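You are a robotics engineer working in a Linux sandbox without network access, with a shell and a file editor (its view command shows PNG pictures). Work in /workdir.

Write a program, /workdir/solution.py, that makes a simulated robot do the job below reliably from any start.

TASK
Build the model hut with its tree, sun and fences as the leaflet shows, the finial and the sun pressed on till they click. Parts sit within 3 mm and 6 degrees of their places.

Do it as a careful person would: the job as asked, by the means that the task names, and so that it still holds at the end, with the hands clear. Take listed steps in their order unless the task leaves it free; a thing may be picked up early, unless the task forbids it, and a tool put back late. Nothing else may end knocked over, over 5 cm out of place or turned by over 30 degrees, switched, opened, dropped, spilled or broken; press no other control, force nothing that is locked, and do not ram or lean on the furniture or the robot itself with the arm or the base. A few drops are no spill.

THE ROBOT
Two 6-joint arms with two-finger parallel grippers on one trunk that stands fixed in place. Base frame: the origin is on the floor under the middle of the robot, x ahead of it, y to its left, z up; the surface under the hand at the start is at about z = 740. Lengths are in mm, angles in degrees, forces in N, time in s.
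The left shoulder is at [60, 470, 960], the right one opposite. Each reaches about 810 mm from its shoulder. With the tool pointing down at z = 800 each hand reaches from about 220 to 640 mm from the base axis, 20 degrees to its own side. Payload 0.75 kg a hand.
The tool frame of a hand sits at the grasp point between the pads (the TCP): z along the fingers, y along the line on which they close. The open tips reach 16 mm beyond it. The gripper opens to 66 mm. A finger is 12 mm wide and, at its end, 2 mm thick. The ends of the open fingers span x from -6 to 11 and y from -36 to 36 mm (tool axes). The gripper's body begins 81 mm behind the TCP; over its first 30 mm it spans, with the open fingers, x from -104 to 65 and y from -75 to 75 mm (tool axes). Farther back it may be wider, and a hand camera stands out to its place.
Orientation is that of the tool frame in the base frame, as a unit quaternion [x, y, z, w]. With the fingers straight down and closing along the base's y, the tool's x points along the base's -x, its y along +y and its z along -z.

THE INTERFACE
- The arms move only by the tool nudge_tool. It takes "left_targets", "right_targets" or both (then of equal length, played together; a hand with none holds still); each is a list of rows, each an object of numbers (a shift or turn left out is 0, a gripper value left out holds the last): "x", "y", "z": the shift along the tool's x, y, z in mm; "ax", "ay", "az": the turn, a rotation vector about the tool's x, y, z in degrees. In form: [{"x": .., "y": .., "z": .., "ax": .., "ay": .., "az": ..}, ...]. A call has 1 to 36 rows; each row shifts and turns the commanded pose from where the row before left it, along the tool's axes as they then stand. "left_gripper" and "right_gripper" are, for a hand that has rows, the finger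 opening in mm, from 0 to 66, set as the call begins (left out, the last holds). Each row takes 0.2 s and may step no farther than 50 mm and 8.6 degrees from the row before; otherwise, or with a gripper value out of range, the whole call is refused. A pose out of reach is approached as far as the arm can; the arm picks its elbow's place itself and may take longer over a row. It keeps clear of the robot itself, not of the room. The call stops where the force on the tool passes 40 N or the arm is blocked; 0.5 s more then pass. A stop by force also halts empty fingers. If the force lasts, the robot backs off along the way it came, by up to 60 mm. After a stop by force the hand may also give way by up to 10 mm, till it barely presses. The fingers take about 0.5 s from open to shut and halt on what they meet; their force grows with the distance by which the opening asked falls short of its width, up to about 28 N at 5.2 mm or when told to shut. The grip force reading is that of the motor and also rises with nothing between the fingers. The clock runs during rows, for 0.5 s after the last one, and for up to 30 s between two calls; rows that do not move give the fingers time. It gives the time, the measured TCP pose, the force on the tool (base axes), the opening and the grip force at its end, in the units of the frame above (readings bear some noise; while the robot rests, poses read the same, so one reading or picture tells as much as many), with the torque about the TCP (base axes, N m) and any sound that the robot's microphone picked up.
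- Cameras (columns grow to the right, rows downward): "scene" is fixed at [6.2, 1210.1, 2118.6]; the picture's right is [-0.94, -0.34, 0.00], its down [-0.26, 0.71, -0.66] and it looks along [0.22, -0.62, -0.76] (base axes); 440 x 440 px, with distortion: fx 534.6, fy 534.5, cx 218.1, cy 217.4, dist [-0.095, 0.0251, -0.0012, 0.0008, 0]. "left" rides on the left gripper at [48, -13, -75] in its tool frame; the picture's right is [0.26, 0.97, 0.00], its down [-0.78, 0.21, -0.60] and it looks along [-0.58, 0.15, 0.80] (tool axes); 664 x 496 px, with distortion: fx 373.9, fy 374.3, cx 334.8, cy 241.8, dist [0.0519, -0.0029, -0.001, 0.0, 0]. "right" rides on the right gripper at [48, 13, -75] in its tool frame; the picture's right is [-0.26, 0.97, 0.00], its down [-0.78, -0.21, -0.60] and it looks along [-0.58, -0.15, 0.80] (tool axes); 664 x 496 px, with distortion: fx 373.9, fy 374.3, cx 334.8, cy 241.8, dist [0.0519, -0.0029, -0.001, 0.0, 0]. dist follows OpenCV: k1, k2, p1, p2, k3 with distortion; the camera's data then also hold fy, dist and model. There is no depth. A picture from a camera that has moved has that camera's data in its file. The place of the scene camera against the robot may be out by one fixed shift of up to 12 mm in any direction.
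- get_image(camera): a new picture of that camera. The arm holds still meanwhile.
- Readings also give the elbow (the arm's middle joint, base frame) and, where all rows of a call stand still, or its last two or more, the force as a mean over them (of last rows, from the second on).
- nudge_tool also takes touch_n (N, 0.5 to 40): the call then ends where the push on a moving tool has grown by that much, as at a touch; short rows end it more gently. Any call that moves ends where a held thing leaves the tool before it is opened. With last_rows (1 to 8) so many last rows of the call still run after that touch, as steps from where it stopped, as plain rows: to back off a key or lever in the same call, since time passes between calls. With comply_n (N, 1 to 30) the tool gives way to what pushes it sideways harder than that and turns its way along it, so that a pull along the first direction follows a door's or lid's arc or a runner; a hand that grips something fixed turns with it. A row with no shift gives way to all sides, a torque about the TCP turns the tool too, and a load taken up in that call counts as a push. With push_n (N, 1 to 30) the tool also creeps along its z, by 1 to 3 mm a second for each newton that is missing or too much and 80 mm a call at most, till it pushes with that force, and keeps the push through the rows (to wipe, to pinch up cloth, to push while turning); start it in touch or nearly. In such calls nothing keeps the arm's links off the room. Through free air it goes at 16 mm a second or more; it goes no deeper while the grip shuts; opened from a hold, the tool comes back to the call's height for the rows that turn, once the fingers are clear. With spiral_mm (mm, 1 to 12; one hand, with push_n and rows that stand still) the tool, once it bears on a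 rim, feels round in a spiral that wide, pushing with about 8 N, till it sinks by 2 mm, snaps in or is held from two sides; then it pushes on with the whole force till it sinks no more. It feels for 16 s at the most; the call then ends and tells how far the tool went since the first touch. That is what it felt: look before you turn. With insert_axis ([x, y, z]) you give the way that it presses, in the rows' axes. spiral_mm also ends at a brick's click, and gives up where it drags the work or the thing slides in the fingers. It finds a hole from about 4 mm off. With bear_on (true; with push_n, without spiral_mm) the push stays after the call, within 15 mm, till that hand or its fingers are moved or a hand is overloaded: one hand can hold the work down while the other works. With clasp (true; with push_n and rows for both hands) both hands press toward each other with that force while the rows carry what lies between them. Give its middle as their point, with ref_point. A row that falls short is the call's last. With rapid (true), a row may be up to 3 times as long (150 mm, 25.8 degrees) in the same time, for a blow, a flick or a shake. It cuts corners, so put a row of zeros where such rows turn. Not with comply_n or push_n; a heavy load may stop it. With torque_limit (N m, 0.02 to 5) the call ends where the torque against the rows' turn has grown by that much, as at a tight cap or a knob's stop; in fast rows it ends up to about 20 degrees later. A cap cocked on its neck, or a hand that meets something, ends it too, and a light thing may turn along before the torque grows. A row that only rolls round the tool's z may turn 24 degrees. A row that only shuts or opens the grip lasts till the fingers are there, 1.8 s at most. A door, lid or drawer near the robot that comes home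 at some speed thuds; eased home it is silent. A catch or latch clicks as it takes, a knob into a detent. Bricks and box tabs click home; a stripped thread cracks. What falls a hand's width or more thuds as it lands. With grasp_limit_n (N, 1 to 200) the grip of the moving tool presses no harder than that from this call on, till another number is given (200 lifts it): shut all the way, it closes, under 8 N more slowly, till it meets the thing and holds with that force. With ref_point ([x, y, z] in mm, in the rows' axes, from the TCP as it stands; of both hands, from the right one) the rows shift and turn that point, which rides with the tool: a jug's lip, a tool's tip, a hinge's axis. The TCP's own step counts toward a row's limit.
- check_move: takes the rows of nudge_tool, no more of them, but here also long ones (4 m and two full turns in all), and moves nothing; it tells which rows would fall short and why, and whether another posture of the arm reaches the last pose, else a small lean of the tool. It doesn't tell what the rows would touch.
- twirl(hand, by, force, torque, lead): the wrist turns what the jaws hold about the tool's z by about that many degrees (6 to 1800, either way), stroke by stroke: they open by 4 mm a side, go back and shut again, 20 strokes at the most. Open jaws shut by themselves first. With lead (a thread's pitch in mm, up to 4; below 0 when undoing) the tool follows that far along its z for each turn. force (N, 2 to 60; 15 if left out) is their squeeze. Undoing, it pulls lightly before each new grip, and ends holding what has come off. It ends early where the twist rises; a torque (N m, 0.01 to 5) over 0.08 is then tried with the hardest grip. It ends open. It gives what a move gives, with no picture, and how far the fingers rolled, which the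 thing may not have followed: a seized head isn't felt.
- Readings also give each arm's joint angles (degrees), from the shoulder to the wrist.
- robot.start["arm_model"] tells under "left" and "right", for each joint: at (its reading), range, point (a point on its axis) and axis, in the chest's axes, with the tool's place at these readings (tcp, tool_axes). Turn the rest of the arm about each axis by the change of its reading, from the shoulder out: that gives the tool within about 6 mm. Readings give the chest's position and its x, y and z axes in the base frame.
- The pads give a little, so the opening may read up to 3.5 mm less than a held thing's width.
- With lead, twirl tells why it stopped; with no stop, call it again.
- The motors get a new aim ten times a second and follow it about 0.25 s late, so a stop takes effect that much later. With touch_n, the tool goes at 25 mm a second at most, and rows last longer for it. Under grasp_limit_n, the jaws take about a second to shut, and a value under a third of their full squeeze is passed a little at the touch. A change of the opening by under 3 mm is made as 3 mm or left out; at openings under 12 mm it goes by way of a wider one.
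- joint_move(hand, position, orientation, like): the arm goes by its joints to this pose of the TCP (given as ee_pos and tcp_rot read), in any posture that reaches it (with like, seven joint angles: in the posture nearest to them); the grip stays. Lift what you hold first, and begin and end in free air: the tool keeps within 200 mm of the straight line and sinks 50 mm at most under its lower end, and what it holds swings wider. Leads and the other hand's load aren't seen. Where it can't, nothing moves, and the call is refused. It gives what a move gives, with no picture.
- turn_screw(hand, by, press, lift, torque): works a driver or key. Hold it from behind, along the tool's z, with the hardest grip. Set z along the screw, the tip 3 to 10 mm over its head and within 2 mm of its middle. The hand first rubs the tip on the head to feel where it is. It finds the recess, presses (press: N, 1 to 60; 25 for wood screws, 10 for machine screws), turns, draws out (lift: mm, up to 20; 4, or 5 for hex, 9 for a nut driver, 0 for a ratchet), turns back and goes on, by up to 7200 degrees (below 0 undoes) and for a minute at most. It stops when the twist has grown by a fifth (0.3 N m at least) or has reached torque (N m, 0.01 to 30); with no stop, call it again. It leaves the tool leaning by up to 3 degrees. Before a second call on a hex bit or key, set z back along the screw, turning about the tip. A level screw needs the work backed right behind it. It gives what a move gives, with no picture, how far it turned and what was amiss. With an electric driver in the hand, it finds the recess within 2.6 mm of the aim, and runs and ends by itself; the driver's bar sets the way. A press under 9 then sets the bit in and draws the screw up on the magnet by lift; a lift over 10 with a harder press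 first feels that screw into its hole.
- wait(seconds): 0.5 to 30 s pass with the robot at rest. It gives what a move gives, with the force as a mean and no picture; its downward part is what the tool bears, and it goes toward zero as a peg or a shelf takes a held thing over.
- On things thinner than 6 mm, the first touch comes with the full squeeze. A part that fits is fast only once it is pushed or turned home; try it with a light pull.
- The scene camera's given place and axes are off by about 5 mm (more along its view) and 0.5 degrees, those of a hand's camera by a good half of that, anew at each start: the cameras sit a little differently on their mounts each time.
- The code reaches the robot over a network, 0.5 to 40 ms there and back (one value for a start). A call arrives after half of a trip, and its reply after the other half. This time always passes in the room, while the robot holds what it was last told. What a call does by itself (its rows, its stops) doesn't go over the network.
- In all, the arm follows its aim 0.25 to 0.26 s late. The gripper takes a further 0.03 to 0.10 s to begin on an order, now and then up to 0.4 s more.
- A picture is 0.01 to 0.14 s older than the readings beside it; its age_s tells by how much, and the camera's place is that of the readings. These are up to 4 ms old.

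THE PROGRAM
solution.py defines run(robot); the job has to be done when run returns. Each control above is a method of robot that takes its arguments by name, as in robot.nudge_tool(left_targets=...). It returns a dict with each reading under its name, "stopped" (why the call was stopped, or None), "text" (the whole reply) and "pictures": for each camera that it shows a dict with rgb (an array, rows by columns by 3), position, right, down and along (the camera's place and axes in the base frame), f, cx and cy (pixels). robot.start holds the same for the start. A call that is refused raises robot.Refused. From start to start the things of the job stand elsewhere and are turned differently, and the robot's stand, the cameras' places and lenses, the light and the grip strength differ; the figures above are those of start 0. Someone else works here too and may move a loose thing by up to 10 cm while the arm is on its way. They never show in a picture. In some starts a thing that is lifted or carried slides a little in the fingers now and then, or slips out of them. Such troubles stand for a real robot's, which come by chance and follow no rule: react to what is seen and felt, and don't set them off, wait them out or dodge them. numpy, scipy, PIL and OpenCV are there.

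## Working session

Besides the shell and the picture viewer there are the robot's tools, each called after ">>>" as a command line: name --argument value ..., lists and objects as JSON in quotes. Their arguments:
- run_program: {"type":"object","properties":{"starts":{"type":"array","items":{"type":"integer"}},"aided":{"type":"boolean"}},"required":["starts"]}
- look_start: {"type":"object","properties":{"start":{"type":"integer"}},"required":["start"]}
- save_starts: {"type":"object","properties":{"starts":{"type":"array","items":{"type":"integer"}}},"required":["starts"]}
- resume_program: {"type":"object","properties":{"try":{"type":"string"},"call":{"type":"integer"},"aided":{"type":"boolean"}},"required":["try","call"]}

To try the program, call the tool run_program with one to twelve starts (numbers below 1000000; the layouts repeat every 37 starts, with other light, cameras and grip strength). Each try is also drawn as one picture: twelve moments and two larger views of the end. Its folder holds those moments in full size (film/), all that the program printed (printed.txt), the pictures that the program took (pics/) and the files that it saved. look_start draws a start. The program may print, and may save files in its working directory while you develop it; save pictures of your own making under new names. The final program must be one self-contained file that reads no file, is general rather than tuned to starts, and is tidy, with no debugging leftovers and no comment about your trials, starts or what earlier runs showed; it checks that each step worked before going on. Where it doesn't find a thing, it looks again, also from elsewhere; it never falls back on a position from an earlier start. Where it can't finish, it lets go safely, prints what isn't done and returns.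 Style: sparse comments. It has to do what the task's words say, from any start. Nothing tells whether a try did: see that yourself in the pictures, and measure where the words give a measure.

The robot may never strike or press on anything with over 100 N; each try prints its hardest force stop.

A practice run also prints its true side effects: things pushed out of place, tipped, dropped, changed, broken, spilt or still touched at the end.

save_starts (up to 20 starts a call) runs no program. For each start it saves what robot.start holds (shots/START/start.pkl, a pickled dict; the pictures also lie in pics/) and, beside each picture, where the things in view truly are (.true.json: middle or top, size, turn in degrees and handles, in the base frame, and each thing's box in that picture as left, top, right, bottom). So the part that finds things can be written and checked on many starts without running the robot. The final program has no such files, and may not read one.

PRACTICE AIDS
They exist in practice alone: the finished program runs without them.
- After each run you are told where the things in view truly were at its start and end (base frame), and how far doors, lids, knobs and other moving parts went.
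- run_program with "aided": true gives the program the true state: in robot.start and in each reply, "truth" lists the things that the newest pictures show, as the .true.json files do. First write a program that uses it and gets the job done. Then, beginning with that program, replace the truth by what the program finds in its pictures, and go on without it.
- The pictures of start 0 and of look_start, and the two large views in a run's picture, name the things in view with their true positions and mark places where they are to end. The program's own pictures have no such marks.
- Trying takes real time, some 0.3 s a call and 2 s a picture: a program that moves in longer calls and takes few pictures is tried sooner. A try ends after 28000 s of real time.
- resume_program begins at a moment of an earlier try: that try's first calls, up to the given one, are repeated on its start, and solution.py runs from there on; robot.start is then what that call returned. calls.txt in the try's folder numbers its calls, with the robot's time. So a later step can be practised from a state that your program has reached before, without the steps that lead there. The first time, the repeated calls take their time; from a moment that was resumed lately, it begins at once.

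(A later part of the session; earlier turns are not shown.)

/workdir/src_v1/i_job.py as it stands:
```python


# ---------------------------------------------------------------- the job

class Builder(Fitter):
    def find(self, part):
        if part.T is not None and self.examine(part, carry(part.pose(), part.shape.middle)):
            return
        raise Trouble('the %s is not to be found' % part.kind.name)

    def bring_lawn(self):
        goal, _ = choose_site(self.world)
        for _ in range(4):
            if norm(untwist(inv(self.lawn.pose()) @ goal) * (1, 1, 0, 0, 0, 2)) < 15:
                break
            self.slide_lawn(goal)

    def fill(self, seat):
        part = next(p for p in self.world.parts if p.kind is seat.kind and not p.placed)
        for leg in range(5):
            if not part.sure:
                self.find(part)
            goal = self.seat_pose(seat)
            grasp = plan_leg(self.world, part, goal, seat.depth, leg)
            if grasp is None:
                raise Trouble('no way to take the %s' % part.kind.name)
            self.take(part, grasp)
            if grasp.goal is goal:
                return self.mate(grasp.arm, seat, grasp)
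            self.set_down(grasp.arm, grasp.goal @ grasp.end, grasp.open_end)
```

```bash
cd /workdir; cat src/h_mate.py; cat src/e_plan.py
```

```text
# ---------------------------------------------------------------- putting parts in

# The way in: share of the tilt, the leading corner's distance from the seat's wall, and its height over the mouth.
HOVER, READY = (1, 1.8, 22), (1, 1.8, 2)
ENTRY = np.array([READY, (1, 1.8, -4), (1, -1.8, -4.5), (1, -1.8, -5), (0, -1.3, -7)])
ENTRY_ROWS = (5, 5, 1, 9)


class Entry:
    """The poses of a part on its way into a seat, tipped so that one corner goes first and finds the seat's wall."""

    def __init__(self, seat, spin, bearing, scale=1.0, aside=(0, 0)):
        self.seat, self.spin, self.aside = seat, spin, np.r_[aside, 0]
        way = rz(bearing)[:2, 0]
        self.way = np.sign(way) if seat.kind.turns else way
        self.tilt = scale * seat.tilt
        self.across = unit(np.array([self.way[1], -self.way[0], 0])) * self.tilt.all()

    def pose(self, goal, share, inward, height):
        corner = np.r_[self.way * self.seat.half, self.seat.kind.shape.points[:, 2].min()]
        shift = np.r_[self.way * (self.tilt > 0) * (inward if self.seat.over_peg else -inward), self.seat.depth + height]
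        x, y = share * self.way * self.tilt
        return goal @ frame(corner + shift + self.aside, rot((-y, x, 0))) @ frame(-corner) @ self.spin


def play(kind):
    """How far a part may sit off its seat; a fence may be left with one end on the rim."""
    return np.array([0.35, 0.1, 0.35, 0.2, 0.6, 0.3]) if kind is FENCE else 0.5 * SETTLED


def astride(part, R):
    """The tool pose that sets the two fingertips astride a part's top."""
    top = carry(part.pose(), (0, 0, part.shape.points[:, 2].max() - 1.8))
    return frame(top - R @ (3.5 - np.clip(16 * R[2, 0], -4.5, 4.5), 0, FINGER_TIP), R)


class Fitter(Handler):
    """Puts held parts into their seats."""

    def __init__(self, robot):
        super().__init__(robot)
        self.shoved = []

    def entries(self, arm, seat, spin):
        """The ways in that the hand has room for, the easiest first."""
        part, goal, options = arm.held, self.world.seat_pose(seat), []
        obstacles, outward = Obstacles(self.world, arm, [part], alone=True), unit(carry(inv(goal), arm.shoulder) * (-1, -1, 0))
        for scale in (1, 0.5, 0):
            for bearing in range(45, 405, 90 if seat.kind.turns else 45) if scale and seat.tilt.any() else (45,):
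                entry = Entry(seat, spin, bearing, scale)
                tools = [entry.pose(goal, *stage) @ inv(part.T) for stage in (HOVER, ENTRY[3], (0, 0, 3 - seat.depth))]
                if all(arm.joints(T) is not None for T in tools):
                    room = min(obstacles.gap(moved(T, hand_balls(arm.gap, 1)), 12) for T in tools)
                    if room > 0.5:
                        cost = min(30, max(strain(arm, T) for T in tools[:2])) + 7 / room + 4 * (1 - scale)
                        options.append((cost + 1.5 * abs(entry.across @ outward), entry))
        if not options:
            raise Trouble('no room for the hand')
        options.sort(key=lambda o: o[0])
        return [entry for cost, entry in options if cost < options[0][0] + 1.8]

    def post_observer(self, arm, part, seat, tools):
        """Brings the other hand's camera to where it sees the part and its seat from the side."""
        goal = self.world.seat_pose(seat)
        target = carry(goal, (0, 0, seat.depth + 10))
        own = unit(carry(arm.pose(), arm.mount[:3, 3]) - target)
        facing = goal[:3, 1] * (part.kind.turns == 2)

        def wish(way):
            square = abs(way @ facing)
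            return 3 * (way @ own) ** 2 + 4 * (way[2] - 0.45) ** 2 + 6 * max(0, square - 0.8, facing.any() * 0.4 - square)

        reserved = [arm.balls(arm.joints(T))[::3] + (0, 0, 0, 15) for T in tools if arm.joints(T) is not None]
        watched = [part, *self.world.carriers(seat)]
        for distance in (170, 220, 280):
            q = viewpoint(self.world, arm.other, target, distance + 0.4 * part.shape.radius, wish, watched, reserved)
            if self.reaches(arm.other, q):
                break

    def height(self, part, seat):
        return carry(inv(self.world.seat_pose(seat)), part.pose()[:3, 3])[2]

    def enter(self, arm, seat, entry):
        """One try at the seat; tells whether the part went down."""
        part, goal = arm.held, self.world.seat_pose(seat)

        def tool(*stage):
            return entry.pose(goal, *stage) @ inv(part.T)

        self.settle(arm, tool(1, 1.8, 5), 0.6, 2)
        self.settle(arm, tool(*READY), 0.5 if entry.tilt.all() else 0.25, 5)
        stages = np.vstack([np.linspace(a, b, n + 1)[1:] for (a, b), n in zip(itertools.pairwise(ENTRY), ENTRY_ROWS)])
        stages = stages if entry.tilt.any() else stages[:ENTRY_ROWS[0]]
        # Pressed on the rim, the soft arm drifts outward; the part of that which lies across the way in is steered against.
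        across = goal[:3, :3] @ entry.across
        drift = across * (across @ arm.give(carry(goal, seat.depth * UP)))
        poses = [frame(np.clip(stage[2] + 1, -3.5, 0) * drift) @ tool(*stage) for stage in stages]
        self.checked(arm, arm.trace(poses, lead=0, rest=1))
        if not self.sink(arm, seat, entry.spin):
            return False
        if part.kind is FENCE and self.height(part, seat) < 3:  # With one end on the rim it turns in the fingers unfelt.
            self.see_held(arm, [self.picture(arm.other)], seat)
        return self.height(part, seat) < (6 if seat.clicks else 3)

    def astray(self, part, seat):
        off = inv(self.world.seat_pose(seat)) @ part.pose()
        return norm(off[:2, 3]) > 3.5 or angle(off[:3, 2], UP) > 6

    def sink(self, arm, seat, spin):
        """Slides the held part down its seat; where it sticks, looks how it sits and wriggles it. False if it is astray."""
        part, grooved, force = arm.held, len(seat.on) == 2, 0
        home = 1.2 + 2 * seat.clicks
        aim = seat.depth - 4 if seat.kind in (SUN, SMALL_CROWN) else np.inf

        def tool(height):
            mouth = self.world.seat_pose(seat)
            bottom = self.lawn.pose() @ seat.T if grooved else mouth
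            return raised(blend(bottom, mouth, np.clip(height / seat.depth, 0, 1)), height) @ spin @ inv(part.T)

        for _ in range(18):
            height = self.height(part, seat)
            if height > max(home, aim + 3) or grooved and height > seat.depth - 12:
                self.see_held(arm, [self.picture(arm.other)], seat)
                height = self.height(part, seat)
                if not grooved and self.astray(part, seat):
                    return False
            force = force + 5 if height > aim + 2.6 else 0
            if height < home or force > 10 or force and height > seat.depth - (6 if grooved else 1.5):
                break
            if force:
                aim, lead = height - 4, arm.lead_for(-force * UP)
                wriggle = [frame(step) @ tool(height - 1) for step in level(circle(1.5, n=6), 0)]
                self.checked(arm, arm.trace(wriggle, lead=lead, rest=1))
                arm.ease(lead)
            else:
                aim = max(height - (5 if height > seat.depth - 8 else 11), home - 2.7)
                self.checked(arm, arm.trace([tool(h) for h in np.linspace(height, aim, 6)[1:]], lead=0, rest=1))
        return True

    def mate(self, arm, seat, grasp):
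        part, world = arm.held, self.world
        for attempt in range(3 if part.kind is SUN else 8):  # The sun can roll in the fingers unseen.
            entries = self.entries(arm, seat, grasp.end)
            entry, goal = entries[attempt % len(entries)], world.seat_pose(seat)
            tools = [entry.pose(goal, *stage) @ inv(part.T) for stage in (HOVER, READY, (0, 0, -seat.depth))]
            if attempt:
                self.checked(arm, arm.line(raised(arm.pose(), seat.depth + 12 - self.height(part, seat)), step=6))
                arm.catch_up()
                self.settle(arm, tools[0], 2, 1)
            else:
                self.travel(arm, arm.joints(tools[0]))
                self.post_observer(arm, part, seat, tools + [other.pose(goal, *HOVER) @ inv(part.T) for other in entries[1:]])
            side_view = [self.picture(arm.other)]
            if self.see_held(arm, side_view, seat) < 0.4:
                raise Trouble('the %s does not sit in the fingers as it should' % part.kind.name)
            for carrier in world.carriers(seat) if attempt and seat.over_peg else ():
                if not self.confirm(carrier, side_view):
                    carrier.sure = False
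                    raise Trouble('the %s is not where it was' % carrier.kind.name)
            entry.aside = np.r_[(attempt >= 2) * 0.35 * math.sqrt(attempt) * rz(137.5 * attempt + 175)[:2, 0], 0]
            if self.enter(arm, seat, entry):
                break
        else:
            raise Trouble('the %s does not go in' % part.kind.name)
        place = world.seat_pose(seat) @ grasp.end
        world.put(part, raised(place, seat.clicks), SETTLED, self.lawn)
        self.let_go(arm, grasp.open_end, clear_height(part.shape, place, arm.pose()))
        support = self.gauge(arm, part, seat)
        part.sure = support >= part.kind.seen
        if not self.adopt(seat) or part.kind.turns and support < CLEARLY and not self.recheck(seat):
            raise Trouble('the %s does not sit right' % part.kind.name)

    def gauge(self, arm, part, seat):
        pictures = [self.picture(arm.other), self.picture(arm)]
        return self.refit(pictures, part, play(part.kind) + seat.clicks * np.array([0.6, 0.6, 1, 0, 0, 0]), None, seat)

    def adopt(self, seat):
        """Counts a seat as filled if a part is known to sit in it."""
        world = self.world
        for part in world.loose():
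            wanted = part.kind is seat.kind and part.sure and seat not in world.filled
            if wanted and part.misfit(world.seat_pose(seat)) < 1 + seat.clicks:
                world.filled[seat] = part
                if part.parent is not self.lawn:
                    world.put(part, part.pose(), SETTLED, self.lawn)
        return seat in world.filled

    def recheck(self, seat):
        """Finds the pose of a seated part afresh; tells whether the seat still counts as filled."""
        part = self.world.filled[seat]
        self.examine(part, part.middle())
        del self.world.filled[seat]
        part.sure = True
        return self.adopt(seat)

    def press_pose(self, part, opening):
        """The arm and the tool pose for pressing a part, as near to upright as may be."""
        options = []
        for arm in self.arms:
            obstacles = Obstacles(self.world, arm, [part], alone=True)
            for yaw, lean in itertools.product(range(-90, 91, 30), range(-60, 61, 5)):
                T = astride(part, rz(heading(part.middle() - arm.shoulder) + yaw) @ ry(lean) @ DOWN)
                cost = strain(arm, raised(T, 22)) + (lean / 12) ** 2 + abs(yaw) / 90
                if cost < np.inf and obstacles.gap(moved(raised(T, -5), hand_balls(opening))) > 2:
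                    options.append((cost, arm, T))
        if not options:
            raise Trouble('no way to press the %s' % part.kind.name)
        return min(options, key=lambda o: o[0])[1:]

    def press(self, arm, T, firmness):
        """Pushes straight down from T, harder and harder, and steers against any drift to the side."""
        self.settle(arm, raised(T, 7))
        self.checked(arm, arm.line(T, step=2, lead=0))
        sideways = np.zeros(3)
        for force in range(6, 70, 4):
            lead = arm.lead_for(sideways - force * UP)
            done = arm.trace([T] * 2, lead=lead, rest=2)
            miss = (T - arm.pose())[:3, 3]
            sideways += miss * (1, 1, 0)
            if not done or arm.reply[arm.side + '_force'][2] > firmness or norm(miss) > 8:
                break
        arm.follow([arm.q], lead=lead / 2)
        for _ in range(2):
            if arm.line(raised(T, 22), step=5, rest=1):
                break

    def lock(self, seat):
        """Presses a part till it is seen to have snapped down."""
        part = self.world.filled[seat]
        opening = 0.6 * part.kind.holds[0][2] - 8.5
        for firmness in (24, 28, 32):
            arm, T = self.press_pose(part, opening)
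            self.travel(arm, arm.joints(raised(T, 22)), opening)
            self.post_observer(arm, part, seat, [T])
            self.gauge(arm, part, seat)
            before = self.height(part, seat)
            self.press(arm, astride(part, T[:3, :3]), firmness)
            if self.gauge(arm, part, seat) < part.kind.seen:
                raise Trouble('the %s is gone from its seat' % part.kind.name)
            after = self.height(part, seat)
            if after < max(0.3, min(before - 0.6, 1)) or after < 1.6 and 0.8 < before - after < 1.6:
                return True
        return False

    def measure(self, seat):
        part = self.world.filled[seat]
        place = carry(self.lawn.pose(), seat.T[:3, 3] * (1, 1, 0.7) + 20 * UP)
        toward = 1.5 * self.lawn.pose()[:3, 1] * (part.kind is FENCE)
        pictures = self.views(self.nearest_arm(place), place, 260, 2, [part, *self.world.neighbours(seat)], toward)
        support = self.refit(pictures, part, play(part.kind), None, seat) if pictures else 1
        doubtful = part.kind.turns and (support < CLEARLY or self.height(part, seat) > 1.5)
        if not (self.recheck(seat) if doubtful else support >= part.kind.seen):
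            raise Trouble('the %s does not sit right' % part.kind.name)

    def shove(self, arm, T):
        """Brings the gripping tool to T against friction."""
        force = -1.5 * UP
        for _ in range(9):
            lead = arm.lead_for(force)
            self.checked(arm, arm.line(T, step=1.5, lead=lead, rest=1))
            miss = (T - arm.pose())[:3, 3] * (1, 1, 0)
            if norm(miss) < 0.7:
                break
            force = force + 0.35 * min(norm(miss), 3) * unit(miss)
        arm.ease(lead)

    def lean(self, seat):
        """The turn about its foot that would stand the stack at a seat upright, or None if it is nearly so."""
        foot = self.lawn.pose() @ frame((*seat.T[:2, 3], -6))
        parts = [self.world.filled[other] for other in self.world.stack(seat)]
        middles = carry(inv(foot), [part.middle() for part in parts])
        mean = middles[:, 2] @ middles / middles[:, 2].sum()
        leans = norm(middles[:, :2]).max() > min(2.2, 1.7 + 0.2 * self.shoved.count(parts[-1])) and norm(mean[:2]) > 1.2
        return foot @ turn(swing(mean, UP)) @ inv(foot) if leans else None

    def straighten(self, seat):
        """Measures the stack at a seat; if it leans, grips its top and stands it upright."""
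        world = self.world
        seats = world.stack(seat)
        *below, top = map(world.filled.get, seats)
        budget = min(8, self.shoved.count(top) + 3)
        while True:
            self.measure(seats[-1])
            upright = self.lean(seat)
            grasp = self.shoved.count(top) < budget and upright is not None and plan_move(world, top, top.pose(), top.pose())
            if not grasp:
                return
            self.shoved.append(top)
            arm, hold = grasp.arm, self.close_on(top, grasp, below)
            self.shove(arm, upright @ top.pose() @ inv(hold))
            for part in (*below, top):
                world.put(part, upright @ part.pose(), 2 * SETTLED, self.lawn)
            self.let_go(arm, grasp.open_start, clear_height(top.shape, top.pose(), arm.pose()))
# ---------------------------------------------------------------- planning

PAD = np.array([2.5, 0, 7.0])
LIFT = np.array([0, -1, 0, 0, 1.0, 0])
LIFTS = [(0, 0), (0, 6), (6, 0), (6, 6), (0, 13), (13, 0), (13, 13), (22, 22), (32, 32)]
WAYS_OUT = [UP] + [rz(bearing) @ ry(-steep)[:, 0] for steep in (50, 10) for bearing in range(0, 360, 45)]
ROBOT_STAND = Shape('black').block(np.vstack([level(rect(500, 1400, -50), z) for z in (0, 840)]))


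def apart(balls, others):
    return (norm(balls[:, None, :3] - others[:, :3]) - balls[:, 3:] - others[:, 3]).min(initial=np.inf)


class Obstacles:
    """All that one arm has to keep clear of."""

    def __init__(self, world, arm, ignore=(), moved_to=None, floor=TABLE, alone=False):
        self.floor = floor
        things = [(b.shape, (moved_to or {}).get(b, b.pose())) for b in world.known() if b not in ignore]
        things.append((ROBOT_STAND, EYE))
        if world.leaflet:
            things.append(world.leaflet)
        self.things = [(shape, inv(T)) for shape, T in things]
        self.spheres = np.array([(*carry(T, shape.middle), shape.radius) for shape, T in things])
        self.other = np.zeros((0, 4)) if alone else arm.other.balls()[::3] + (0, 0, 0, 25)

    def gaps(self, balls, within=25):
        """The gap between the balls and each thing, the other hand and the floor."""
        low, high = (balls[:, :3] - balls[:, 3:]).min(0), (balls[:, :3] + balls[:, 3:]).max(0)

        def near(spheres):
            return norm(spheres[:, :3] - np.clip(spheres[:, :3], low, high)) - spheres[:, 3] < within

        gaps = [shape.distance(moved(back, balls), within) if close else within
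                for (shape, back), close in zip(self.things, near(self.spheres))]
        return np.minimum(within, gaps + [apart(balls, self.other[near(self.other)]), low[2] - self.floor])

    def gap(self, balls, within=25):
        return self.gaps(balls, within).min()


def strain(arm, T):
    """How awkward a tool pose is for the arm; infinite where it is out of reach."""
    q = arm.joints(T, exact=False)
    if q is None:
        return np.inf
    room = np.minimum(q - JOINT_LOW, JOINT_HIGH - q)
    return (np.square(np.maximum(0, 1 - room / (20, 15, 30, 40, 22, 25))) @ (3, 3, 3, 2, 3, 3)
            + (q[3] / 120) ** 2 + (q[5] / 300) ** 2)


def route(world, arm, goal, gap):
    """Joint stations that take the arm and its load to the goal, higher and higher until the way is free; None if it never is."""
    obstacles, rng = Obstacles(world, arm, [arm.held], floor=TABLE + 45), np.random.default_rng(0)

    def balls(q):
        return arm.laden_balls(q, gap)

    def room(q):
        return obstacles.gaps(balls(q), 50)[:-1].min()

    def way_out(q, wanted):
        path = [q]
        while len(path) < 12 and room(path[-1]) < wanted:
            steps = [(arm.joints(frame(10 * way) @ arm.pose(path[-1])), way[2]) for way in WAYS_OUT]
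            q = max(((room(q) + 2 * rise, q) for q, rise in steps if q is not None), key=lambda s: s[0], default=(0, None))[1]
            if q is None or room(q) < room(path[-1]) - 0.3:
                break
            path.append(q)
        return path

    def link(start, end, clearance, detours):
        ends = [(balls(q)[:, :3], obstacles.gaps(balls(q), max(8, room(q)))) for q in (start, end)]

        def free(q):
            B = balls(q)
            need = np.min([least - 1.5 + 0.2 * norm(B[:, :3] - P).min() for P, least in ends], 0)
            return (obstacles.gaps(B) >= np.minimum(clearance, need)).all()

        for k, (first, last) in enumerate(LIFTS + list(rng.choice((0, 4, 8, 14), (detours, 2)))):
            detour = [(start + end) / 2 + 16 * LIFT + rng.normal(0, (12, 10, 20, 25, 15, 25))] * (k >= len(LIFTS))
            stations = [start + first * LIFT] * bool(first) + detour + [end + last * LIFT] * bool(last)
            stations = [np.clip(q, JOINT_LOW, JOINT_HIGH) for q in stations] + [end]
            if all(free(q) for a, b in itertools.pairwise([start] + stations)
                   for q in np.linspace(a, b, int(norm(balls(a) - balls(b)).max() / 14) + 3)[1:]):
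                return stations
        return None

    if apart(balls(goal), obstacles.other) < 0:
        return None
    for clearance, wanted, detours in ((22, 24, 0), (22, 40, 40), (14, 14, 0), (14, 30, 40), (14, -50, 0), (9, 20, 20)):
        out, back = way_out(arm.q, wanted), way_out(goal, wanted)[::-1]
        between = link(out[-1], back[0], clearance, detours)
        if between:
            return out[1:] + between + back[1:]
    return None


def viewpoint(world, arm, target, distance, wish, ignore=(), reserved=()):
    """Joints that aim the camera at a point; wish gives the cost of each direction to look from."""
    gaze = unit(np.array([-0.52, 0.14 * arm.sign, 0.84]))
    shapes = [(b.shape, b.pose()) for b in world.known() if b not in ignore and b is not arm.held] + arm.other.shapes()
    shapes = [(shape, inv(T)) for shape, T in shapes if norm(carry(T, shape.middle) - target) < shape.radius + distance]
    around = target + 10 * np.array([(0, 0, 0), (1, 0, 0), (-1, 0, 0), (0, 1, 0), (0, -1, 0)])
    options = []
    for steep, count in ((90, 1), (72, 6), (55, 12), (40, 12), (25, 18), (12, 18)):
        for bearing in np.arange(count) * 360 / count:
            way = rz(bearing) @ ry(-steep)[:, 0]
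            cost, eye = wish(way), target + distance * way
            if cost > 20:
                continue
            cost += 4 * np.any([shape.hides(carry(back, eye), carry(back, around)) for shape, back in shapes] or [[0]], 0).mean()
            for roll in range(0, 360, 30):
                R = rot(way * roll) @ swing(gaze, -way)
                if R[2, 2] < -0.15:
                    T = frame(eye - R @ arm.mount[:3, 3], R)
                    options.append((cost + 0.5 * strain(arm, T) + norm(rotvec(arm.reading[:3, :3].T @ R)) / 300, T))
    obstacles = Obstacles(world, arm, [arm.held])
    obstacles.other = np.vstack([obstacles.other, *reserved])
    for cost, T in sorted(options, key=lambda o: o[0])[:200]:
        q = arm.joints(T) if cost < 50 else None
        if q is not None and obstacles.gap(arm.balls(q, 66)) > 22 and T[2, 3] > TABLE + 85:
            return q
    return None


def backwards(T):
    """The way up that keeps the open fingers beside what lies between them."""
    return unit(UP - T[2, 1] * T[:3, 1])


class Grasp:
    """A tool pose in a part's frame, with the spins of the part that suit taking and placing it."""

    def __init__(self, tool, width, cost):
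        self.tool, self.width, self.cost = tool, width, cost
        self.arm = self.goal = self.start = self.end = self.open_start = self.open_end = None


def grasps(kind, lying=False):
    """A part that lies flat leaves room for the fingertips alone."""
    for height, direction, width, *aside in kind.holds:
        for lean, short in itertools.product(range(-170, 181, 10), (0, 5, 9) if lying else (0,)):
            tool = frame((sum(aside), 0, height), rz(direction) @ ry(-lean) @ DOWN) @ frame(-PAD - (0, 0, short))
            yield Grasp(tool, width, (height - kind.holds[0][0]) / 30 + ((lean - 5) / (35 if lean > 0 else 22)) ** 2 * (abs(lean) < 70)
                        + 6 * (abs(lean) >= 70) + short / 2)


def clear_height(shape, pose, T):
    """How far the tool at T must go back to have its tips above the shape."""
    return max(15, carry(pose, shape.points)[:, 2].max() - carry(T, (2.5, 0, FINGER_TIP))[2] + 14)


def hand_room(obstacles, arm, T, width, rise):
    """The best opening at T and on the way up from it, and what its lack of room costs."""
    ways = [arm.joints(frame(backwards(T) * h) @ T) for h in (0, 0.3 * rise, 0.65 * rise, rise)]
    best = (np.inf, None)
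    if all(q is not None for q in ways):
        for spare in (16, 10, 6):
            opening, room = min(66, width + spare), 7
            for q in ways:
                room = obstacles.gap(arm.balls(q, opening) - (0, 0, -1.5, 0), room)
                if room < 1.2:
                    break
            else:
                best = min(best, (3 / room + 3 / spare, opening))
                if room > 3:
                    break
    return best


def plan_move(world, part, start, goal, depth=0):
    """The grasp that best takes a part from one pose to another, or None."""
    kind, options = part.kind, []
    for arm in world.arms:
        for grasp in grasps(kind, abs(start[2, 2]) < 0.6):
            ends = []
            for pose, rise in ((start, 45), (goal, depth + 20)):
                tools = [(pose @ spin @ grasp.tool, spin) for spin in kind.spins]
                costs = [(max(strain(arm, T), strain(arm, raised(T, rise))) + 6 * T[2, 1] ** 2, spin)
                         for T, spin in tools if T[2, 2] < -0.42 and abs(T[2, 1]) < 0.75]
                ends.append(sorted((c for c in costs if c[0] < np.inf), key=lambda c: c[0]))
                if not ends[-1]:
                    break
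            else:
                options.append((grasp.cost + ends[0][0][0] + ends[1][0][0], arm, grasp, ends))
    rooms = {arm: [Obstacles(world, arm, moved_to={part: T}, alone=True) for T in (start, goal)] for arm in world.arms}
    best = None
    for bound, arm, grasp, ends in sorted(options, key=lambda o: o[0]):
        if best and bound + 1.4 > best.cost:
            break
        chosen = []
        for obstacles, pose, spins in zip(rooms[arm], (start, goal), ends):
            choice = (np.inf,)
            for cost, spin in spins:
                if cost + 0.7 < choice[0]:
                    T = pose @ spin @ grasp.tool
                    tight, opening = hand_room(obstacles, arm, T, grasp.width, clear_height(part.shape, pose, T))
                    choice = min(choice, (cost + tight, spin, opening), key=lambda c: c[0])
            if choice[0] == np.inf:
                break
            chosen.append(choice)
        else:
            grasp.cost += chosen[0][0] + chosen[1][0]
            grasp.goal = goal
            grasp.arm, (_, grasp.start, grasp.open_start), (_, grasp.end, grasp.open_end) = arm, *chosen
            if best is None or grasp.cost < best.cost:
                best = grasp
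    return best
```

```bash
cd /workdir; cat src/b_parts.py; cat src/i_job.py; cat dev/sv7.py; ls runs | tail -15
```

```text
# ---------------------------------------------------------------- the kit

HUT = np.array([-22.0, 18.0])
POLE_AT, TREE_AT = (-128, 72), (108, 40)


def cap(r, z0, z1, n=6):
    centre = (z1 ** 2 - r ** 2 - z0 ** 2) / (2 * (z1 - z0))
    radius = math.hypot(r, z0 - centre)
    a = np.linspace(math.asin((z0 - centre) / radius), np.pi / 2, n)
    return list(np.c_[radius * np.cos(a), centre + radius * np.sin(a)])


def peg(r, z0, z1, bevel=1.0):
    return [(r, z0), (r, z1 - bevel), (r - bevel, z1), (0, z1)]


def lawn_shape():
    shape = Shape('lawn').prism(rect(300, 200), -26, 0, bottom=False)
    for a in (-1, 1):
        for b in (-1, 1):
            shape.outline(rect(20.8, 20.8, *(HUT + (42 * a, 42 * b))), 0, hole=True)
        shape.outline(rect(62.8, 6.8, HUT[0] + 56 * a, -80), 0, hole=True)
    shape.outline(circle(6.4, *POLE_AT), 0, hole=True).outline(circle(9.4, *TREE_AT), 0, hole=True)
    path = np.array([(21.3, -98.2), (12.7, -60.3), (10.3, -27.9)])
    return shape.outline(np.r_[path, path[::-1] * (-1, 1)] + (HUT[0], 0), 0.2, painted=False)


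def post_shape():
    h, g, d = 10, 3.6, 4.9
    outline = [(-h, -h), (-g, -h), (-g, -d), (g, -d), (g, -h), (h, -h), (h, -g), (d, -g), (d, g), (h, g), (h, h), (-h, h)]
    return Shape('brown', 0.4).prism(np.array(outline), 12, 82, bottom=False).prism(rect(2 * h, 2 * h), 0, 12, top=False)


def wall_shape(half=0, sill=0, lintel=0, w=36.4, h=69.3, t=6, bevel=1.0):
    outlines, pieces = [span(-w, w, 0, h)], [span(-w, w, lintel, h)]
    if half:
        pieces += [span(-w, -half, 0, h), span(half, w, 0, h)]
        opening = span(-half, half, sill, lintel)[[0, 3, 2, 1]]
        if sill:
            outlines.append(opening)
            pieces.append(span(-w, w, 0, sill))
        else:
            outlines = [np.r_[opening, outlines[0][[1, 2, 3, 0]]]]
    return Shape('yellow', bevel).plate(outlines, pieces, t)


def fence_shape():
    pickets = [np.array([(5.5, 14), (5.5, 39.5), (0, 45), (-5.5, 39.5), (-5.5, 14)]) + (x, 0) for x in (25.5, 8.5, -8.5, -25.5)]
    outline = np.vstack([[(-31, 0), (31, 0)], np.vstack(pickets)[1:-1]])
    return Shape('white', 0.3).plate([outline], pickets + [span(-31, 31, 0, 14), span(-31, 31, 29, 34)])


def turned(colour, profile, sharp=(), bore=0):
    shape = Shape(colour).lathe(profile, sharp)
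    return shape.outline(circle(bore), 0, -1, hole=True) if bore else shape


class Kind:
    """turns: how many ways round it looks the same (0 for all); holds: height, direction and width of each grip;
    seen: the support that a picture must give it; hollow: only its hole tells which way up it lies."""

    def __init__(self, name, shape, turns, holds=(), seen=0.55, hollow=False):
        self.name, self.shape, self.turns, self.holds, self.seen, self.hollow = name, shape, turns, holds, seen, hollow
        self.spins = [turn(rz(a)) for a in range(0, 360, 360 // turns if turns else 15)]


LEAFLET = Shape('white').block(np.vstack([level(rect(200, 440, 98), 0), level(rect(50, 440, 173), 262)]))
WALL_HOLDS = [(52, 0, 6), (60, 0, 6)]
LAWN = Kind('lawn', lawn_shape(), 1, seen=0.72)
TRAY = Kind('tray', Shape('wood').prism(rect(300, 250), -18, 0, bottom=False), 2)
POST = Kind('post', post_shape(), 1, [(z, a, 20) for z in (50, 62, 72) for a in (0, 90, 180, 270)])
PLAIN_WALL = Kind('plain wall', wall_shape(), 2, WALL_HOLDS)
DOOR_WALL = Kind('door wall', wall_shape(12, 0, 41.5), 2, WALL_HOLDS[1:])
WINDOW_WALL = Kind('window wall', wall_shape(13.2, 20.6, 48.2), 2, WALL_HOLDS[1:])
FENCE = Kind('fence', fence_shape(), 2, [(30, 0, 6, x) for x in (-8.5, 8.5)] + [(35, 0, 6, x) for x in (-25.5, 25.5)] + [(31, 90, 62)])
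LARGE_ROOF = Kind('large roof', turned('red', [(0, 0), (76, 0), (71.4, 20.5), (0, 20.5)], (1, 2)).lathe(peg(18.4, 20.5, 36.5), (2,))
                  .lathe([(0, -7.5), (38.5, -7.5), (38.5, 0)], (1,)),
                  0, [(34.5, 0, 37)])
MEDIUM_ROOF = Kind('medium roof', turned('red', [(0, 0), (70.1, 0), (70.6, 1.3), (52.4, 22.8), (0, 22.8)], (1, 3), 18.7)
                   .lathe(peg(11.65, 22.8, 37.1), (2,)), 0, [(35, 0, 23)])
SMALL_ROOF = Kind('small roof', turned('red', [(0, 0), (51.2, 0), (51.5, 1), (47.1, 5), (40.5, 10), (32.3, 14), (23, 17),
                                               (10, 19.5), (0, 20)], (1,), 12.4)
                  .lathe(peg(6.2, 19.5, 34.9), (2,)), 0, [(33, 0, 12)])
FINIAL = Kind('finial', turned('cream', [(0, 0), (10.8, 0), (12, 0.9), (12, 13.9), (7.6, 22), (0, 27)], (1,), 6.7),
              0, [(15, 0, 24)], hollow=True)
POLE = Kind('pole', turned('blue', [(0, 0), (5.4, 0), (6, 0.6), (6, 139), (0, 139)], (3,)).lathe(peg(3.5, 139, 151), painted=False),
            0, [(70, 0, 12), (95, 0, 12), (120, 0, 12)])
TRUNK = Kind('trunk', turned('brown', [(0, 0), (8.4, 0), (9, 0.6), (9, 74.2), (0, 74.2)], (3,))
             .lathe(peg(5, 74.2, 111), painted=False), 0, [(55, 0, 18), (65, 0, 18)])
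LARGE_CROWN = Kind('large crown', turned('leaf', [(0, 0), (19, 0), (26.4, 2), (27.8, 8), (27.8, 14), (26.7, 20.7),
                                                  (5.8, 22), (0, 22)], (5,), 5.3)
                   .outline(circle(5.3), 22, hole=True), 0, [(14, 0, 55)])
SMALL_CROWN = Kind('small crown', turned('leaf', [(0, 0), (17, 0), (20, 1.7), (21, 4.5), (21, 13.5), (17.2, 21.7),
                                                  (8.1, 26.6), (0, 27.3)], (), 5.35),
                   0, [(13, 0, 42)], hollow=True)
SUN = Kind('sun', turned('orange', [(0, 0)] + cap(10.5, 0, 30.3, 14), (1,), 3.9), 0, [(13.3, 0, 34)], hollow=True)

# Where the kit's trays keep each part: kind, tray, place on the tray, yaw.
PACKING = ([(POST, 'left', (-108, y, -10), 0) for y in (-84, -28, 28, 84)]
           + [(PLAIN_WALL, 'left', (105, y, -10), 90) for y in (-55, 55)]
           + [(DOOR_WALL, 'left', (30, 55, -10), 90), (WINDOW_WALL, 'left', (30, -55, -10), 90)]
           + [(FENCE, 'left', (-42, y, -10), 90) for y in (-55, 55)]
           + [(POLE, 'left', (67.5, 0, -12), 0), (SUN, 'left', (-4, 0, 0), 0),
              (LARGE_ROOF, 'right', (74.6, 46.6, 0), 0), (MEDIUM_ROOF, 'right', (-79.9, 54.6, 0), 0),
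              (SMALL_ROOF, 'right', (-97.4, -73.4, 0), 0), (FINIAL, 'right', (-7.6, -51.7, 0), 0),
              (TRUNK, 'right', (-7.6, -99.9, -12), 0), (LARGE_CROWN, 'right', (50.5, -87.9, 0), 0),
              (SMALL_CROWN, 'right', (110, -88, 0), 0)])


class Seat:
    """A part's place on the lawn. depth: how far it slides in; on: the seats that carry it;
    half and tilt: the half size of the face that goes first, and how to tip it along x and y so that one corner leads."""

    def __init__(self, kind, at, z, yaw, depth, half, tilt, on=()):
        self.kind, self.T, self.depth, self.on = kind, frame((*at, z), rz(yaw)), depth, on
        self.half, self.tilt = np.broadcast_to(half, 2), np.broadcast_to(tilt, 2)
        self.over_peg = len(on) == 1
        self.clicks = kind in (FINIAL, SUN)


# In the order of the leaflet's steps.
SEATS = ([Seat(POST, HUT + at, -12, yaw, 12, 10, 7)
          for at, yaw in (((-42, 42), 0), ((42, 42), -90), ((-42, -42), 90), ((42, -42), 180))]
         + [Seat(kind, HUT + at, 0, yaw, 70, (36.4, 3), (3.5, 0), on) for kind, at, yaw, on in (
             (PLAIN_WALL, (0, 42), 0, (0, 1)), (PLAIN_WALL, (-42, 0), 90, (0, 2)),
             (DOOR_WALL, (0, -42), 0, (2, 3)), (WINDOW_WALL, (42, 0), 90, (1, 3)))]
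         + [Seat(LARGE_ROOF, HUT, 70, 0, 6.8, 38.5, 0, (4, 5, 6, 7)),
            Seat(MEDIUM_ROOF, HUT, 90.5, 0, 16, 18.4, 0, (8,)),
            Seat(SMALL_ROOF, HUT, 113.3, 0, 14.3, 11.7, 0, (9,)),
            Seat(FINIAL, HUT, 132.5, 0, 15.7, 6.2, 0, (10,)),
            Seat(POLE, POLE_AT, -12, 0, 12, 6, 10), Seat(TRUNK, TREE_AT, -12, 0, 12, 9, 9),
            Seat(LARGE_CROWN, TREE_AT, 62.2, 0, 36.8, 5, 0, (13,)), Seat(SMALL_CROWN, TREE_AT, 84.2, 0, 14.8, 5, 0, (13,)),
            Seat(SUN, POLE_AT, 127, 0, 12, 3.5, 0, (12,))]
         + [Seat(FENCE, (HUT[0] + x, -80), -10, 0, 10, (31, 3), (5, 12)) for x in (56, -56)])


# ---------------------------------------------------------------- the job

class Builder(Fitter):
    def __init__(self, robot):
        super().__init__(robot)
        self.slides_left, self.locked = 5, {}

    def bring_lawn(self):
        """Slides the lawn to where every seat is in reach."""
        goal = choose_site(self.world)
        while self.slides_left and slide_length(self.lawn.pose(), goal) > 15:
            self.slides_left -= 1
            self.slide_lawn(goal)
        self.slides_left = 0

    def fill(self, seat):
        world = self.world
        self.locked.pop(seat, None)
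        part = min((p for p in world.loose() if p.kind is seat.kind), key=lambda p: (not p.sure, p.parent is not None))
        for leg in range(5):
            if part.T is None or (part.kind is SUN or not part.sure) and not self.examine(part, part.middle()):
                raise Trouble('the %s is not to be seen' % part.kind.name)
            goal = world.seat_pose(seat)
            grasp = plan_leg(world, part, goal, seat.depth, leg)
            if grasp is None:
                if self.uncover(part):
                    continue
                part.sure = False
                raise Trouble('no way to take the %s' % part.kind.name)
            self.take(part, grasp)
            if grasp.goal is goal:
                return self.mate(grasp.arm, seat, grasp)
            self.set_down(grasp.arm, grasp.goal @ grasp.end, grasp.open_end)
        raise Trouble('the %s cannot be brought to its seat' % part.kind.name)

    def build(self):
        world = self.world
        for arm in self.arms:
            self.withdraw(arm)
        self.survey()
        for arm in self.arms:
            if arm.held:
                self.park(arm.other)
                self.put_away(arm)
                self.survey()
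        if not world.filled and self.slides_left:
            self.bring_lawn()
        for seat in SEATS:
            if not self.adopt(seat):
                self.fill(seat)
            if seat.clicks and seat not in self.locked:
                self.locked[seat] = self.lock(seat)
            if not seat.kind.turns and self.lean(seat) is not None:
                self.straighten(seat)
        self.inspect()

    def inspect(self):
        for seat in SEATS:
            if seat.kind is FENCE:
                self.measure(seat)
            elif seat.kind in (FINIAL, SMALL_CROWN, SUN):
                self.straighten(seat)

    def finish(self):
        for arm in self.arms:
            try:
                self.withdraw(arm)
                if arm.held:
                    self.reaches(arm, arm.joints(raised(self.world.trays[arm.side].pose(), 220) @ turn(DOWN)))
                    arm.send([raised(arm.command, -300)], touch_n=12)
                    self.world.put(arm.held, arm.held.pose(), LOOSE)
                    self.let_go(arm, min(66, arm.gap + 12), 50)
                self.park(arm)
            except (Trouble, self.robot.Refused) as trouble:
                print('The %s hand stays where it is: %s.' % (arm.side, trouble))

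    def report(self):
        world, faults = self.world, []
        for seat in SEATS:
            if seat not in world.filled:
                faults.append('a %s is not in place' % seat.kind.name)
            elif not seat.kind.turns and world.filled[seat].misfit(self.lawn.pose() @ seat.T) > 1:
                faults.append('a %s sits askew' % seat.kind.name)
            elif seat.clicks and not self.locked.get(seat):
                faults.append('the %s was not seen to click' % seat.kind.name)
        print('Not done: %s.' % '; '.join(faults) if faults else 'The model is built.')


def run(robot):
    builder, setbacks = Builder(robot), []
    while len(setbacks) < 20 and setbacks.count(len(builder.world.filled)) < 6:
        try:
            builder.build()
            break
        except Exception as trouble:
            print('Looking again: %s.' % trouble)
            setbacks.append(len(builder.world.filled))
    builder.finish()
    builder.report()
from sv import *
import re
for b in sys.argv[1:]:
    rows=[];fails={};tot={};ready=[]
    for run in sorted(glob.glob('/workdir/runs/%s_*'%b)):
        for s in servo(os.path.basename(run)):
            if s['lead'] is None and s['rest'] and s['done']:
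                sh=np.array([60,470*(1 if s['arm']=='left' else -1),960.])
                e=chain(sh,s['q'])[6][:3,3]-chain(sh,s['path'][-1])[6][:3,3]
                rows.append((*np.abs(s['q']-s['path'][-1]),norm(e[:2]),abs(e[2]),norm(s['path'][-1]-s['q0'])))
        prev=None
        L=[l for l in open(run+'/log.txt') if '   pic' not in l]
        for l in L:
            m=re.search(r'ENTER (\w+) (\w+)',l)
            if m: tot[m[1]]=tot.get(m[1],0)+1; fails[m[1]]=fails.get(m[1],0)+(m[2]=='False')
    R=np.array(rows); print(b,len(R),{k:'%d/%d'%(fails[k],tot[k]) for k in tot if fails[k]})
    for lo,hi in ((0,0.5),(0.5,1.5),(1.5,5),(5,15),(15,999)):
        m=(R[:,8]>=lo)&(R[:,8]<hi); print('   move',lo,hi,m.sum(),'med',np.median(R[m,:8],0),'p90',np.percentile(R[m,:8],90,axis=0))
051_start126
051_start127
051_start128
052_start129
052_start130
052_start131
052_start132
052_start133
052_start134
052_start135
052_start136
052_start137
052_start138
052_start139
052_start140
```

```bash
cd /workdir; cat dev/lib.py; cat dev/a_tmp.py | head -70; grep -n "def unit" -A4 src/a_geom.py; grep -n -i "fence" runs/052_start130/log.txt | cut -c1-220 | head -30; sed -n 1,160p src/e_site.py
```

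```text
import sys,pickle,glob,time,os; sys.path.insert(0,'/workdir/dev')
from mont import mont
for f in sorted(glob.glob('/workdir/src/[a-s]_*.py')): exec(compile(open(f).read(),f,'exec'))
np.set_printoptions(precision=2,suppress=True,linewidth=200)
class Fake:
    def __init__(s,start): s.start=start
def overlay(w,pic,bodies=None,scale=1,crop=None):
    im=cv2.resize(pic.rgb[:,:,::-1],None,fx=scale,fy=scale,interpolation=cv2.INTER_CUBIC)
    for b in (w.known() if bodies is None else bodies):
        for u,v in (w.marks(pic,b,w.screens(pic,w.known())).uv+.5)*scale-.5: cv2.circle(im,(int(round(u*4)),int(round(v*4))),3,(255,0,255),-1,cv2.LINE_AA,2)
    return im if crop is None else im[crop[1]*scale:crop[3]*scale,crop[0]*scale:crop[2]*scale]
def names(sup): return ' '.join('%s:%.2f'%(b.kind.name,v) for b,v in sup.items())
def pose_str(T): return '%s yaw %.1f tilt %.1f'%(T[:3,3].round(1),heading(T[:3,0]),angle(T[:3,2],UP))
_z=open('/workdir/src/z_debug.py').read()
exec(_z[_z.index('def dump'):_z.index('class Counting')])
def load(run,n,fit=True):
    d=pickle.load(open(f'/workdir/runs/{run}/dbg/{n:03d}.pkl','rb'))
    if d['data']['rgb'].ndim<3: d['data']['rgb']=cv2.imdecode(d['data']['rgb'],1)
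    st={**d['state']['arms'][0]['reply'],'pictures':{'left':d['data'],'right':d['data']}}
    w=World(Fake(st)); undump(w,d['state']); w.cov=w.cov.astype(float); arm=w.arms[d['side']=='right']; p=Picture(arm,d['data'])
    f=f'/workdir/runs/{run}/dbg/{n:03d}.fit'
    if fit and os.path.exists(f):
        F=pickle.load(open(f,'rb'))
        for b,T in zip(w.bodies,F): b.parent,b.T=None,T
        p.pose=lambda: F[-2]
    return w,p
from lib import *
import re,collections
rows=[]
vec=lambda s: np.array(s.split(),float)
for f in sorted(glob.glob('/workdir/runs/04[1-9]_*/log.txt')+glob.glob('/workdir/runs/03[79]_*/log.txt')+glob.glob('/workdir/runs/05*/log.txt')):
    ats=[]; d=os.path.dirname(f)
    for l in open(f):
        m=re.search(r'CHECKPOINT seat(\d+) call (\d+)',l)
        if m:
            k=int(m[1]); st=pickle.load(open(d+'/dbg/%s.state'%m[2],'rb')); S=st['bodies'][0][1]@SEATS[k].T
        m=re.search(r'TAKE .* (left|right) cost',l)
        if m: sh=np.array([60,470 if m[1]=='left' else -470,960.]); first=True
        m=re.search(r' at \[(.*?)\] err \[(.*?)\] F \[(.*?)\]',l)
        if m: ats.append((vec(m[1]),vec(m[2]),vec(m[3].replace(',',' '))))
        m=re.search(r'ENTER (\w+) (\w+) \[(.*?)\] \[(.*?)\] \[(.*?)\]',l)
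        if m:
            way,tilt=vec(m[3]),vec(m[4])
            if m[1] in ('pw','dw','ww') and tilt.any() and first:
                i=next((i for i,a in enumerate(ats) if a[0][2]-a[1][2]<66),None)
                if i:
                    rad=unit((S[:3,:3].T@(S[:3,3]-sh))[:2]); e=ats[i-1][1]
                    rows.append((m[2]=='True',ats[i][0][2]<68.5,k,rad[0]*way[0],abs(rad[1]),e[0]*way[0],e[1]*np.sign(rad[1]),e[2],norm((S[:3,3]-sh)[:2])))
                    if m[2]=='False': print(d[-12:],np.array(rows[-1],float))
            ats=[]; first=False
A=np.array(rows,float); print(len(A),A[:,:2].mean(0))
for j,n,B in ((2,'seat',(4,5,6,7,8)),(3,'out.way',(-1,-.75,-.4,0,.4,.75,1.01)),(4,'out y',(0,.5,.7,.85,1.01)),(5,'ex',(-9,-.6,-.2,.2,.6,9)),(6,'ey out',(-9,-.6,-.2,.2,.6,9)),(7,'ez',(-9,-1,-.3,.3,1,9)),(8,'reach',(0,400,450,500,550,700))):
    print(n,*['%g:%d %.2f/%.2f |'%(lo,m.sum(),A[m,0].mean(),A[m,1].mean()) for lo,hi in zip(B,B[1:]) if (m:=(A[:,j]>=lo)&(A[:,j]<hi)).any()])
92:def unit(v):
93-    return v / (np.linalg.norm(v, axis=-1, keepdims=True) + 1e-12)
94-
95-
96-def angle(a, b):
601: 753 1665 TAKE fence left cost 3.1 lean 20 [-8.5  0.  30. ] 6 22 22 from [416.3 331.2 748. ] yaw 88 tilt 0.0 to [316. -80. 740.] pic 165
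611: 775 1721 TAKE fence right cost 3.7 lean 10 [ 0.  0. 31.] 62 66 66 from [316.7 -81.6 740.3] yaw -0 tilt 0.1 to [455. -47. 756.] pic 169
637: 806 1817 GAUGE fence 0.88 [ 0.36 -0.2   0.34 -0.85  0.19 -0.06] misfit 0.19 pic 176
639: 806 1817 TAKE fence left cost 1.8 lean 10 [-8.5  0.  30. ] 6 22 22 from [420.3 441.1 748. ] yaw 88 tilt 0.0 to [343. -38. 756.] pic 177
665: 839 1930 GAUGE fence 0.87 [ 0.12 -0.1   0.31 -0.05 -0.02  0.15] misfit 0.11 pic 184
689: 867 2004 MEASURE fence [0.55 0.09] pic 192
694: 873 2017 MEASURE fence [ 0.1  -0.07] pic 194


# ---------------------------------------------------------------- where to build

def wrist_places(k):
    """Where the wrist can be, in the lawn's frame, while a part goes into seat k, and what each of these grasps costs."""
    seat, rows = SEATS[k], []
    built = [(s.kind.shape, inv(s.T)) for s in SEATS[:k + 1]]
    for grasp in grasps(seat.kind):
        hand = hand_balls(min(66, grasp.width + 8))
        for spin in seat.kind.spins if grasp.cost < 3 else ():
            T = seat.T @ spin @ grasp.tool
            balls = moved(T, hand)
            if balls[:, 2].min() > 3 and all(shape.distance(moved(back, balls), 2) > 1.2 for shape, back in built):
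                rows.append((*carry(raised(T, seat.depth + 20), (0, 0, -HAND_LENGTH)), grasp.cost))
    return np.array(rows)


def site_costs(world, sites):
    """How awkward the building is with the lawn at each x, y and yaw."""
    total = np.zeros(len(sites))
    c, s = np.cos(sites[:, 2:] * DEG), np.sin(sites[:, 2:] * DEG)
    for k, seat in enumerate(SEATS):
        x, y, z, grasp_cost = wrist_places(k).T
        tray = next(entry[1] for entry in PACKING if entry[0] is seat.kind)
        passing = {POST: 4, FENCE: 2.5, TRUNK: 2.5, POLE: 5}.get(seat.kind, 12 if seat.kind.turns else 1.2)
        costs = []
        for arm in world.arms:
            reach = np.sqrt((sites[:, :1] + c * x - s * y - arm.shoulder[0]) ** 2
                            + (sites[:, 1:2] + s * x + c * y - arm.shoulder[1]) ** 2
                            + (world.lawn.T[2, 3] + z - arm.shoulder[2]) ** 2)
            cost = grasp_cost + np.square(np.maximum(0, reach - 540) / 35) + 15 * (reach > STRETCH - 6)
            costs.append(cost.min(1) + passing * (arm.side != tray))
        total += np.min(costs, 0)
    return total


def slide_poses(start, goal):
    way = untwist(inv(start) @ goal)
    n = int(max(norm(way[:3]) / 12, norm(way[3:]) / 4)) + 1
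    return [blend(start, goal, k / n) for k in range(n + 1)]


def slide_length(start, goal):
    return norm(untwist(inv(start) @ goal) * (1, 1, 0, 0, 0, 2))


def choose_site(world):
    """The pose to slide the lawn to."""
    start = world.lawn.pose()
    shifts = np.mgrid[-200:21:10, -140:141:10, -45:46:7.5].reshape(3, -1).T
    sites = shifts + (*start[:2, 3], heading(start[:3, 0]))
    front = min(carry(tray.pose(), tray.shape.points)[:, 0].min() for tray in world.trays.values())
    front = min(front - 40, carry(start, LAWN.shape.points)[:, 0].min() - 1)
    kept = sites[:, 0] - np.abs(150 * np.cos(sites[:, 2] * DEG)) - np.abs(100 * np.sin(sites[:, 2] * DEG)) > front
    shifts, sites = shifts[kept], sites[kept]
    costs = site_costs(world, sites) + norm(shifts[:, :2]) / 100 + np.abs(shifts[:, 2]) / 15 + shifts.any(1)
    corners = rect(300, 200)
    rim = np.vstack([np.linspace(a, b, 20) for a, b in zip(corners, np.roll(corners, 1, 0))])
    rim = level(np.vstack([level(rim, z) for z in (-20, -10, 0)]), 0)
    obstacles = Obstacles(world, world.arms[0], [world.lawn], floor=0, alone=True)
    need = min(14, obstacles.gap(moved(start, rim)) - 1)
    for k in np.argsort(costs):
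        goal = frame((*sites[k, :2], start[2, 3]), rz(sites[k, 2]))
        if all(obstacles.gap(moved(T, rim)) > need for T in slide_poses(goal, start)):
            return goal
    return start


def lawn_grip(world, goal):
    """The arm, its pose in the lawn's frame with a finger in each of two sockets, and how far it can slide the lawn."""
    poses, options = slide_poses(world.lawn.pose(), goal), []
    for arm in world.arms:
        obstacles = Obstacles(world, arm, [world.lawn], alone=True)
        for rib, spin, lean in itertools.product(range(0, 360, 90), (90, -90), range(-24, 25, 8)):
            tool = frame((*HUT, -3), rz(rib)) @ frame((0, 42, 0), rz(spin) @ ry(-lean) @ DOWN) @ frame((-2.7, 0, 4 - FINGER_TIP))
            strains = []
            for T in [raised(poses[0], 40)] + poses:
                strains.append(strain(arm, T @ tool))
                if strains[-1] > 4 or obstacles.gap(moved(T @ tool, hand_balls(66))) < 8:
                    strains.pop()
                    break
            if len(strains) > min(3, len(poses)):
                cost = max(strains) + (lean / 16) ** 2 + 10 * (len(poses) + 1 - len(strains)) / len(poses)
                options.append((cost, arm, tool, poses[len(strains) - 2]))
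    return min(options, key=lambda o: o[0])[1:] if options else None


# ---------------------------------------------------------------- passing parts on

def resting_poses(world, part, arms):
    """Upright poses on level places with room for a part, within easy reach of these arms."""
    kind, cloud = part.kind, part.shape.cloud[:, :3]
    front = min(carry(tray.pose(), tray.shape.points)[:, 0].min() for tray in world.trays.values())
    grid = np.mgrid[front + 10:600:10, -480:481:10].reshape(2, -1).T
    cost = np.max([np.abs(norm(grid - arm.shoulder[:2]) - 420) for arm in arms], 0)
    bottom = cloud[:, 2].min()
    foot = cloud[(cloud[:, 2] < bottom + 0.1) & (norm(cloud[:, :2]) < (40 if kind.turns else 28))]
    rims = LAWN.shape.edges[LAWN.shape.edges[:, 12] == RIM]
    narrow = kind.turns or norm(foot[:, :2]).max() < 15
    holes = [carry(world.lawn.pose(), np.vstack(np.linspace(rims[:, :3], rims[:, 3:6], 6)))] if narrow else []
    holes += [carry(world.trays[tray].pose() @ frame(at, rz(yaw)), other.shape.cloud[other.shape.cloud[:, 2] < 1, :3])
              for other, tray, at, yaw in PACKING if at[2] or other is LARGE_ROOF]
    holes = cKDTree(np.vstack(holes)[:, :2])
    foot, body = (np.vstack([P + step for step in level(circle(r, n=8), 0)])
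                  for P, r in ((foot, 16 if kind is SUN else 7), (part.shape.points, 14)))
    obstacles = Obstacles(world, arms[0], [part, *world.boards], floor=0, alone=True)
    yaws = range(0, 180, 45) if kind.turns == 2 else (0, 45) if kind.turns else (0,)
    poses = []
    for place, yaw in itertools.product(grid[np.argsort(cost)], yaws):
        T = frame((*place, 0), rz(yaw))
        if any(norm(untwist(inv(T) @ other) * (1, 1, 0, 0, 0, 1)) < 35 for other in poses):
            continue
        ground = ground_height(world, carry(T, foot)).min()
        T = raised(T, ground - bottom)
        if (ground_height(world, carry(T, body)).max() == ground and holes.query(carry(T, foot)[:, :2])[0].min() > 5
                and all(obstacles.gap(moved(raised(T, h), part.shape.cloud)) > 16 for h in (0, 40, 80))):
            poses.append(T)
            if len(poses) == 16 + 6 * len(yaws):
                break
    return poses


def cradle_poses(world, part):
    """Poses of a round part laid on its side in the mouth of an empty pocket, each with the pose that it may roll to."""
    height, _, width = part.kind.holds[0]
    others = Obstacles(world, world.arms[0], [part, *world.boards], floor=0, alone=True)
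    poses = []
    for mouth, kind in cradles(world):
        centre = raised(mouth, math.sqrt(width ** 2 / 4 - 100))
        if others.gap(np.array([[*centre[:3, 3], width / 2]])) > 8:
            for yaw in range(0, 360, 90 if kind is POST and part.kind is not SUN else 45):
                poses.append([centre @ turn(rz(yaw) @ ry(tilt)) @ frame((0, 0, -height)) for tilt in (90, 104)])
    return poses


def plan_leg(world, part, goal, depth, rested=0):
    """The next move of a part: to the goal itself, or to a rest from which it gets there better."""
    start = part.pose()
    tilt = angle(start[:3, 2], UP)
    best = None if part.kind is SUN and tilt > 5 else plan_move(world, part, start, goal, depth)
    least = best.cost if best else np.inf
    detour = 2.5 + 3 * rested + 10 * (part.shape.colour == 'yellow')
    if least < detour + 3:
        return best
    ends = [plan_move(world, part, T, T, depth) for T in (goal, start)]
    if ends[0] is None:
        return None
    routes = [(rest, rest, goal, depth) for rest in resting_poses(world, part, [end.arm for end in ends if end])]
    if tilt > 45 and part.kind in (SUN, SMALL_CROWN):
        turns = [(rest, rolled, frame(rest[:3, 3]), 0) for rest, rolled in cradle_poses(world, part)]
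        routes = turns if tilt > 125 else routes + turns
    for k, (rest, settled, end, depth) in enumerate(routes):
        if k >= 3 and least < detour + 4 + k / 2:
            break
        first = plan_move(world, part, start, rest)
        second = first and first.cost + detour < least and plan_move(world, part, settled, end, depth)
        if second and max(first.cost, second.cost) + detour < least:
            best, least = first, max(first.cost, second.cost) + detour
    return best
```

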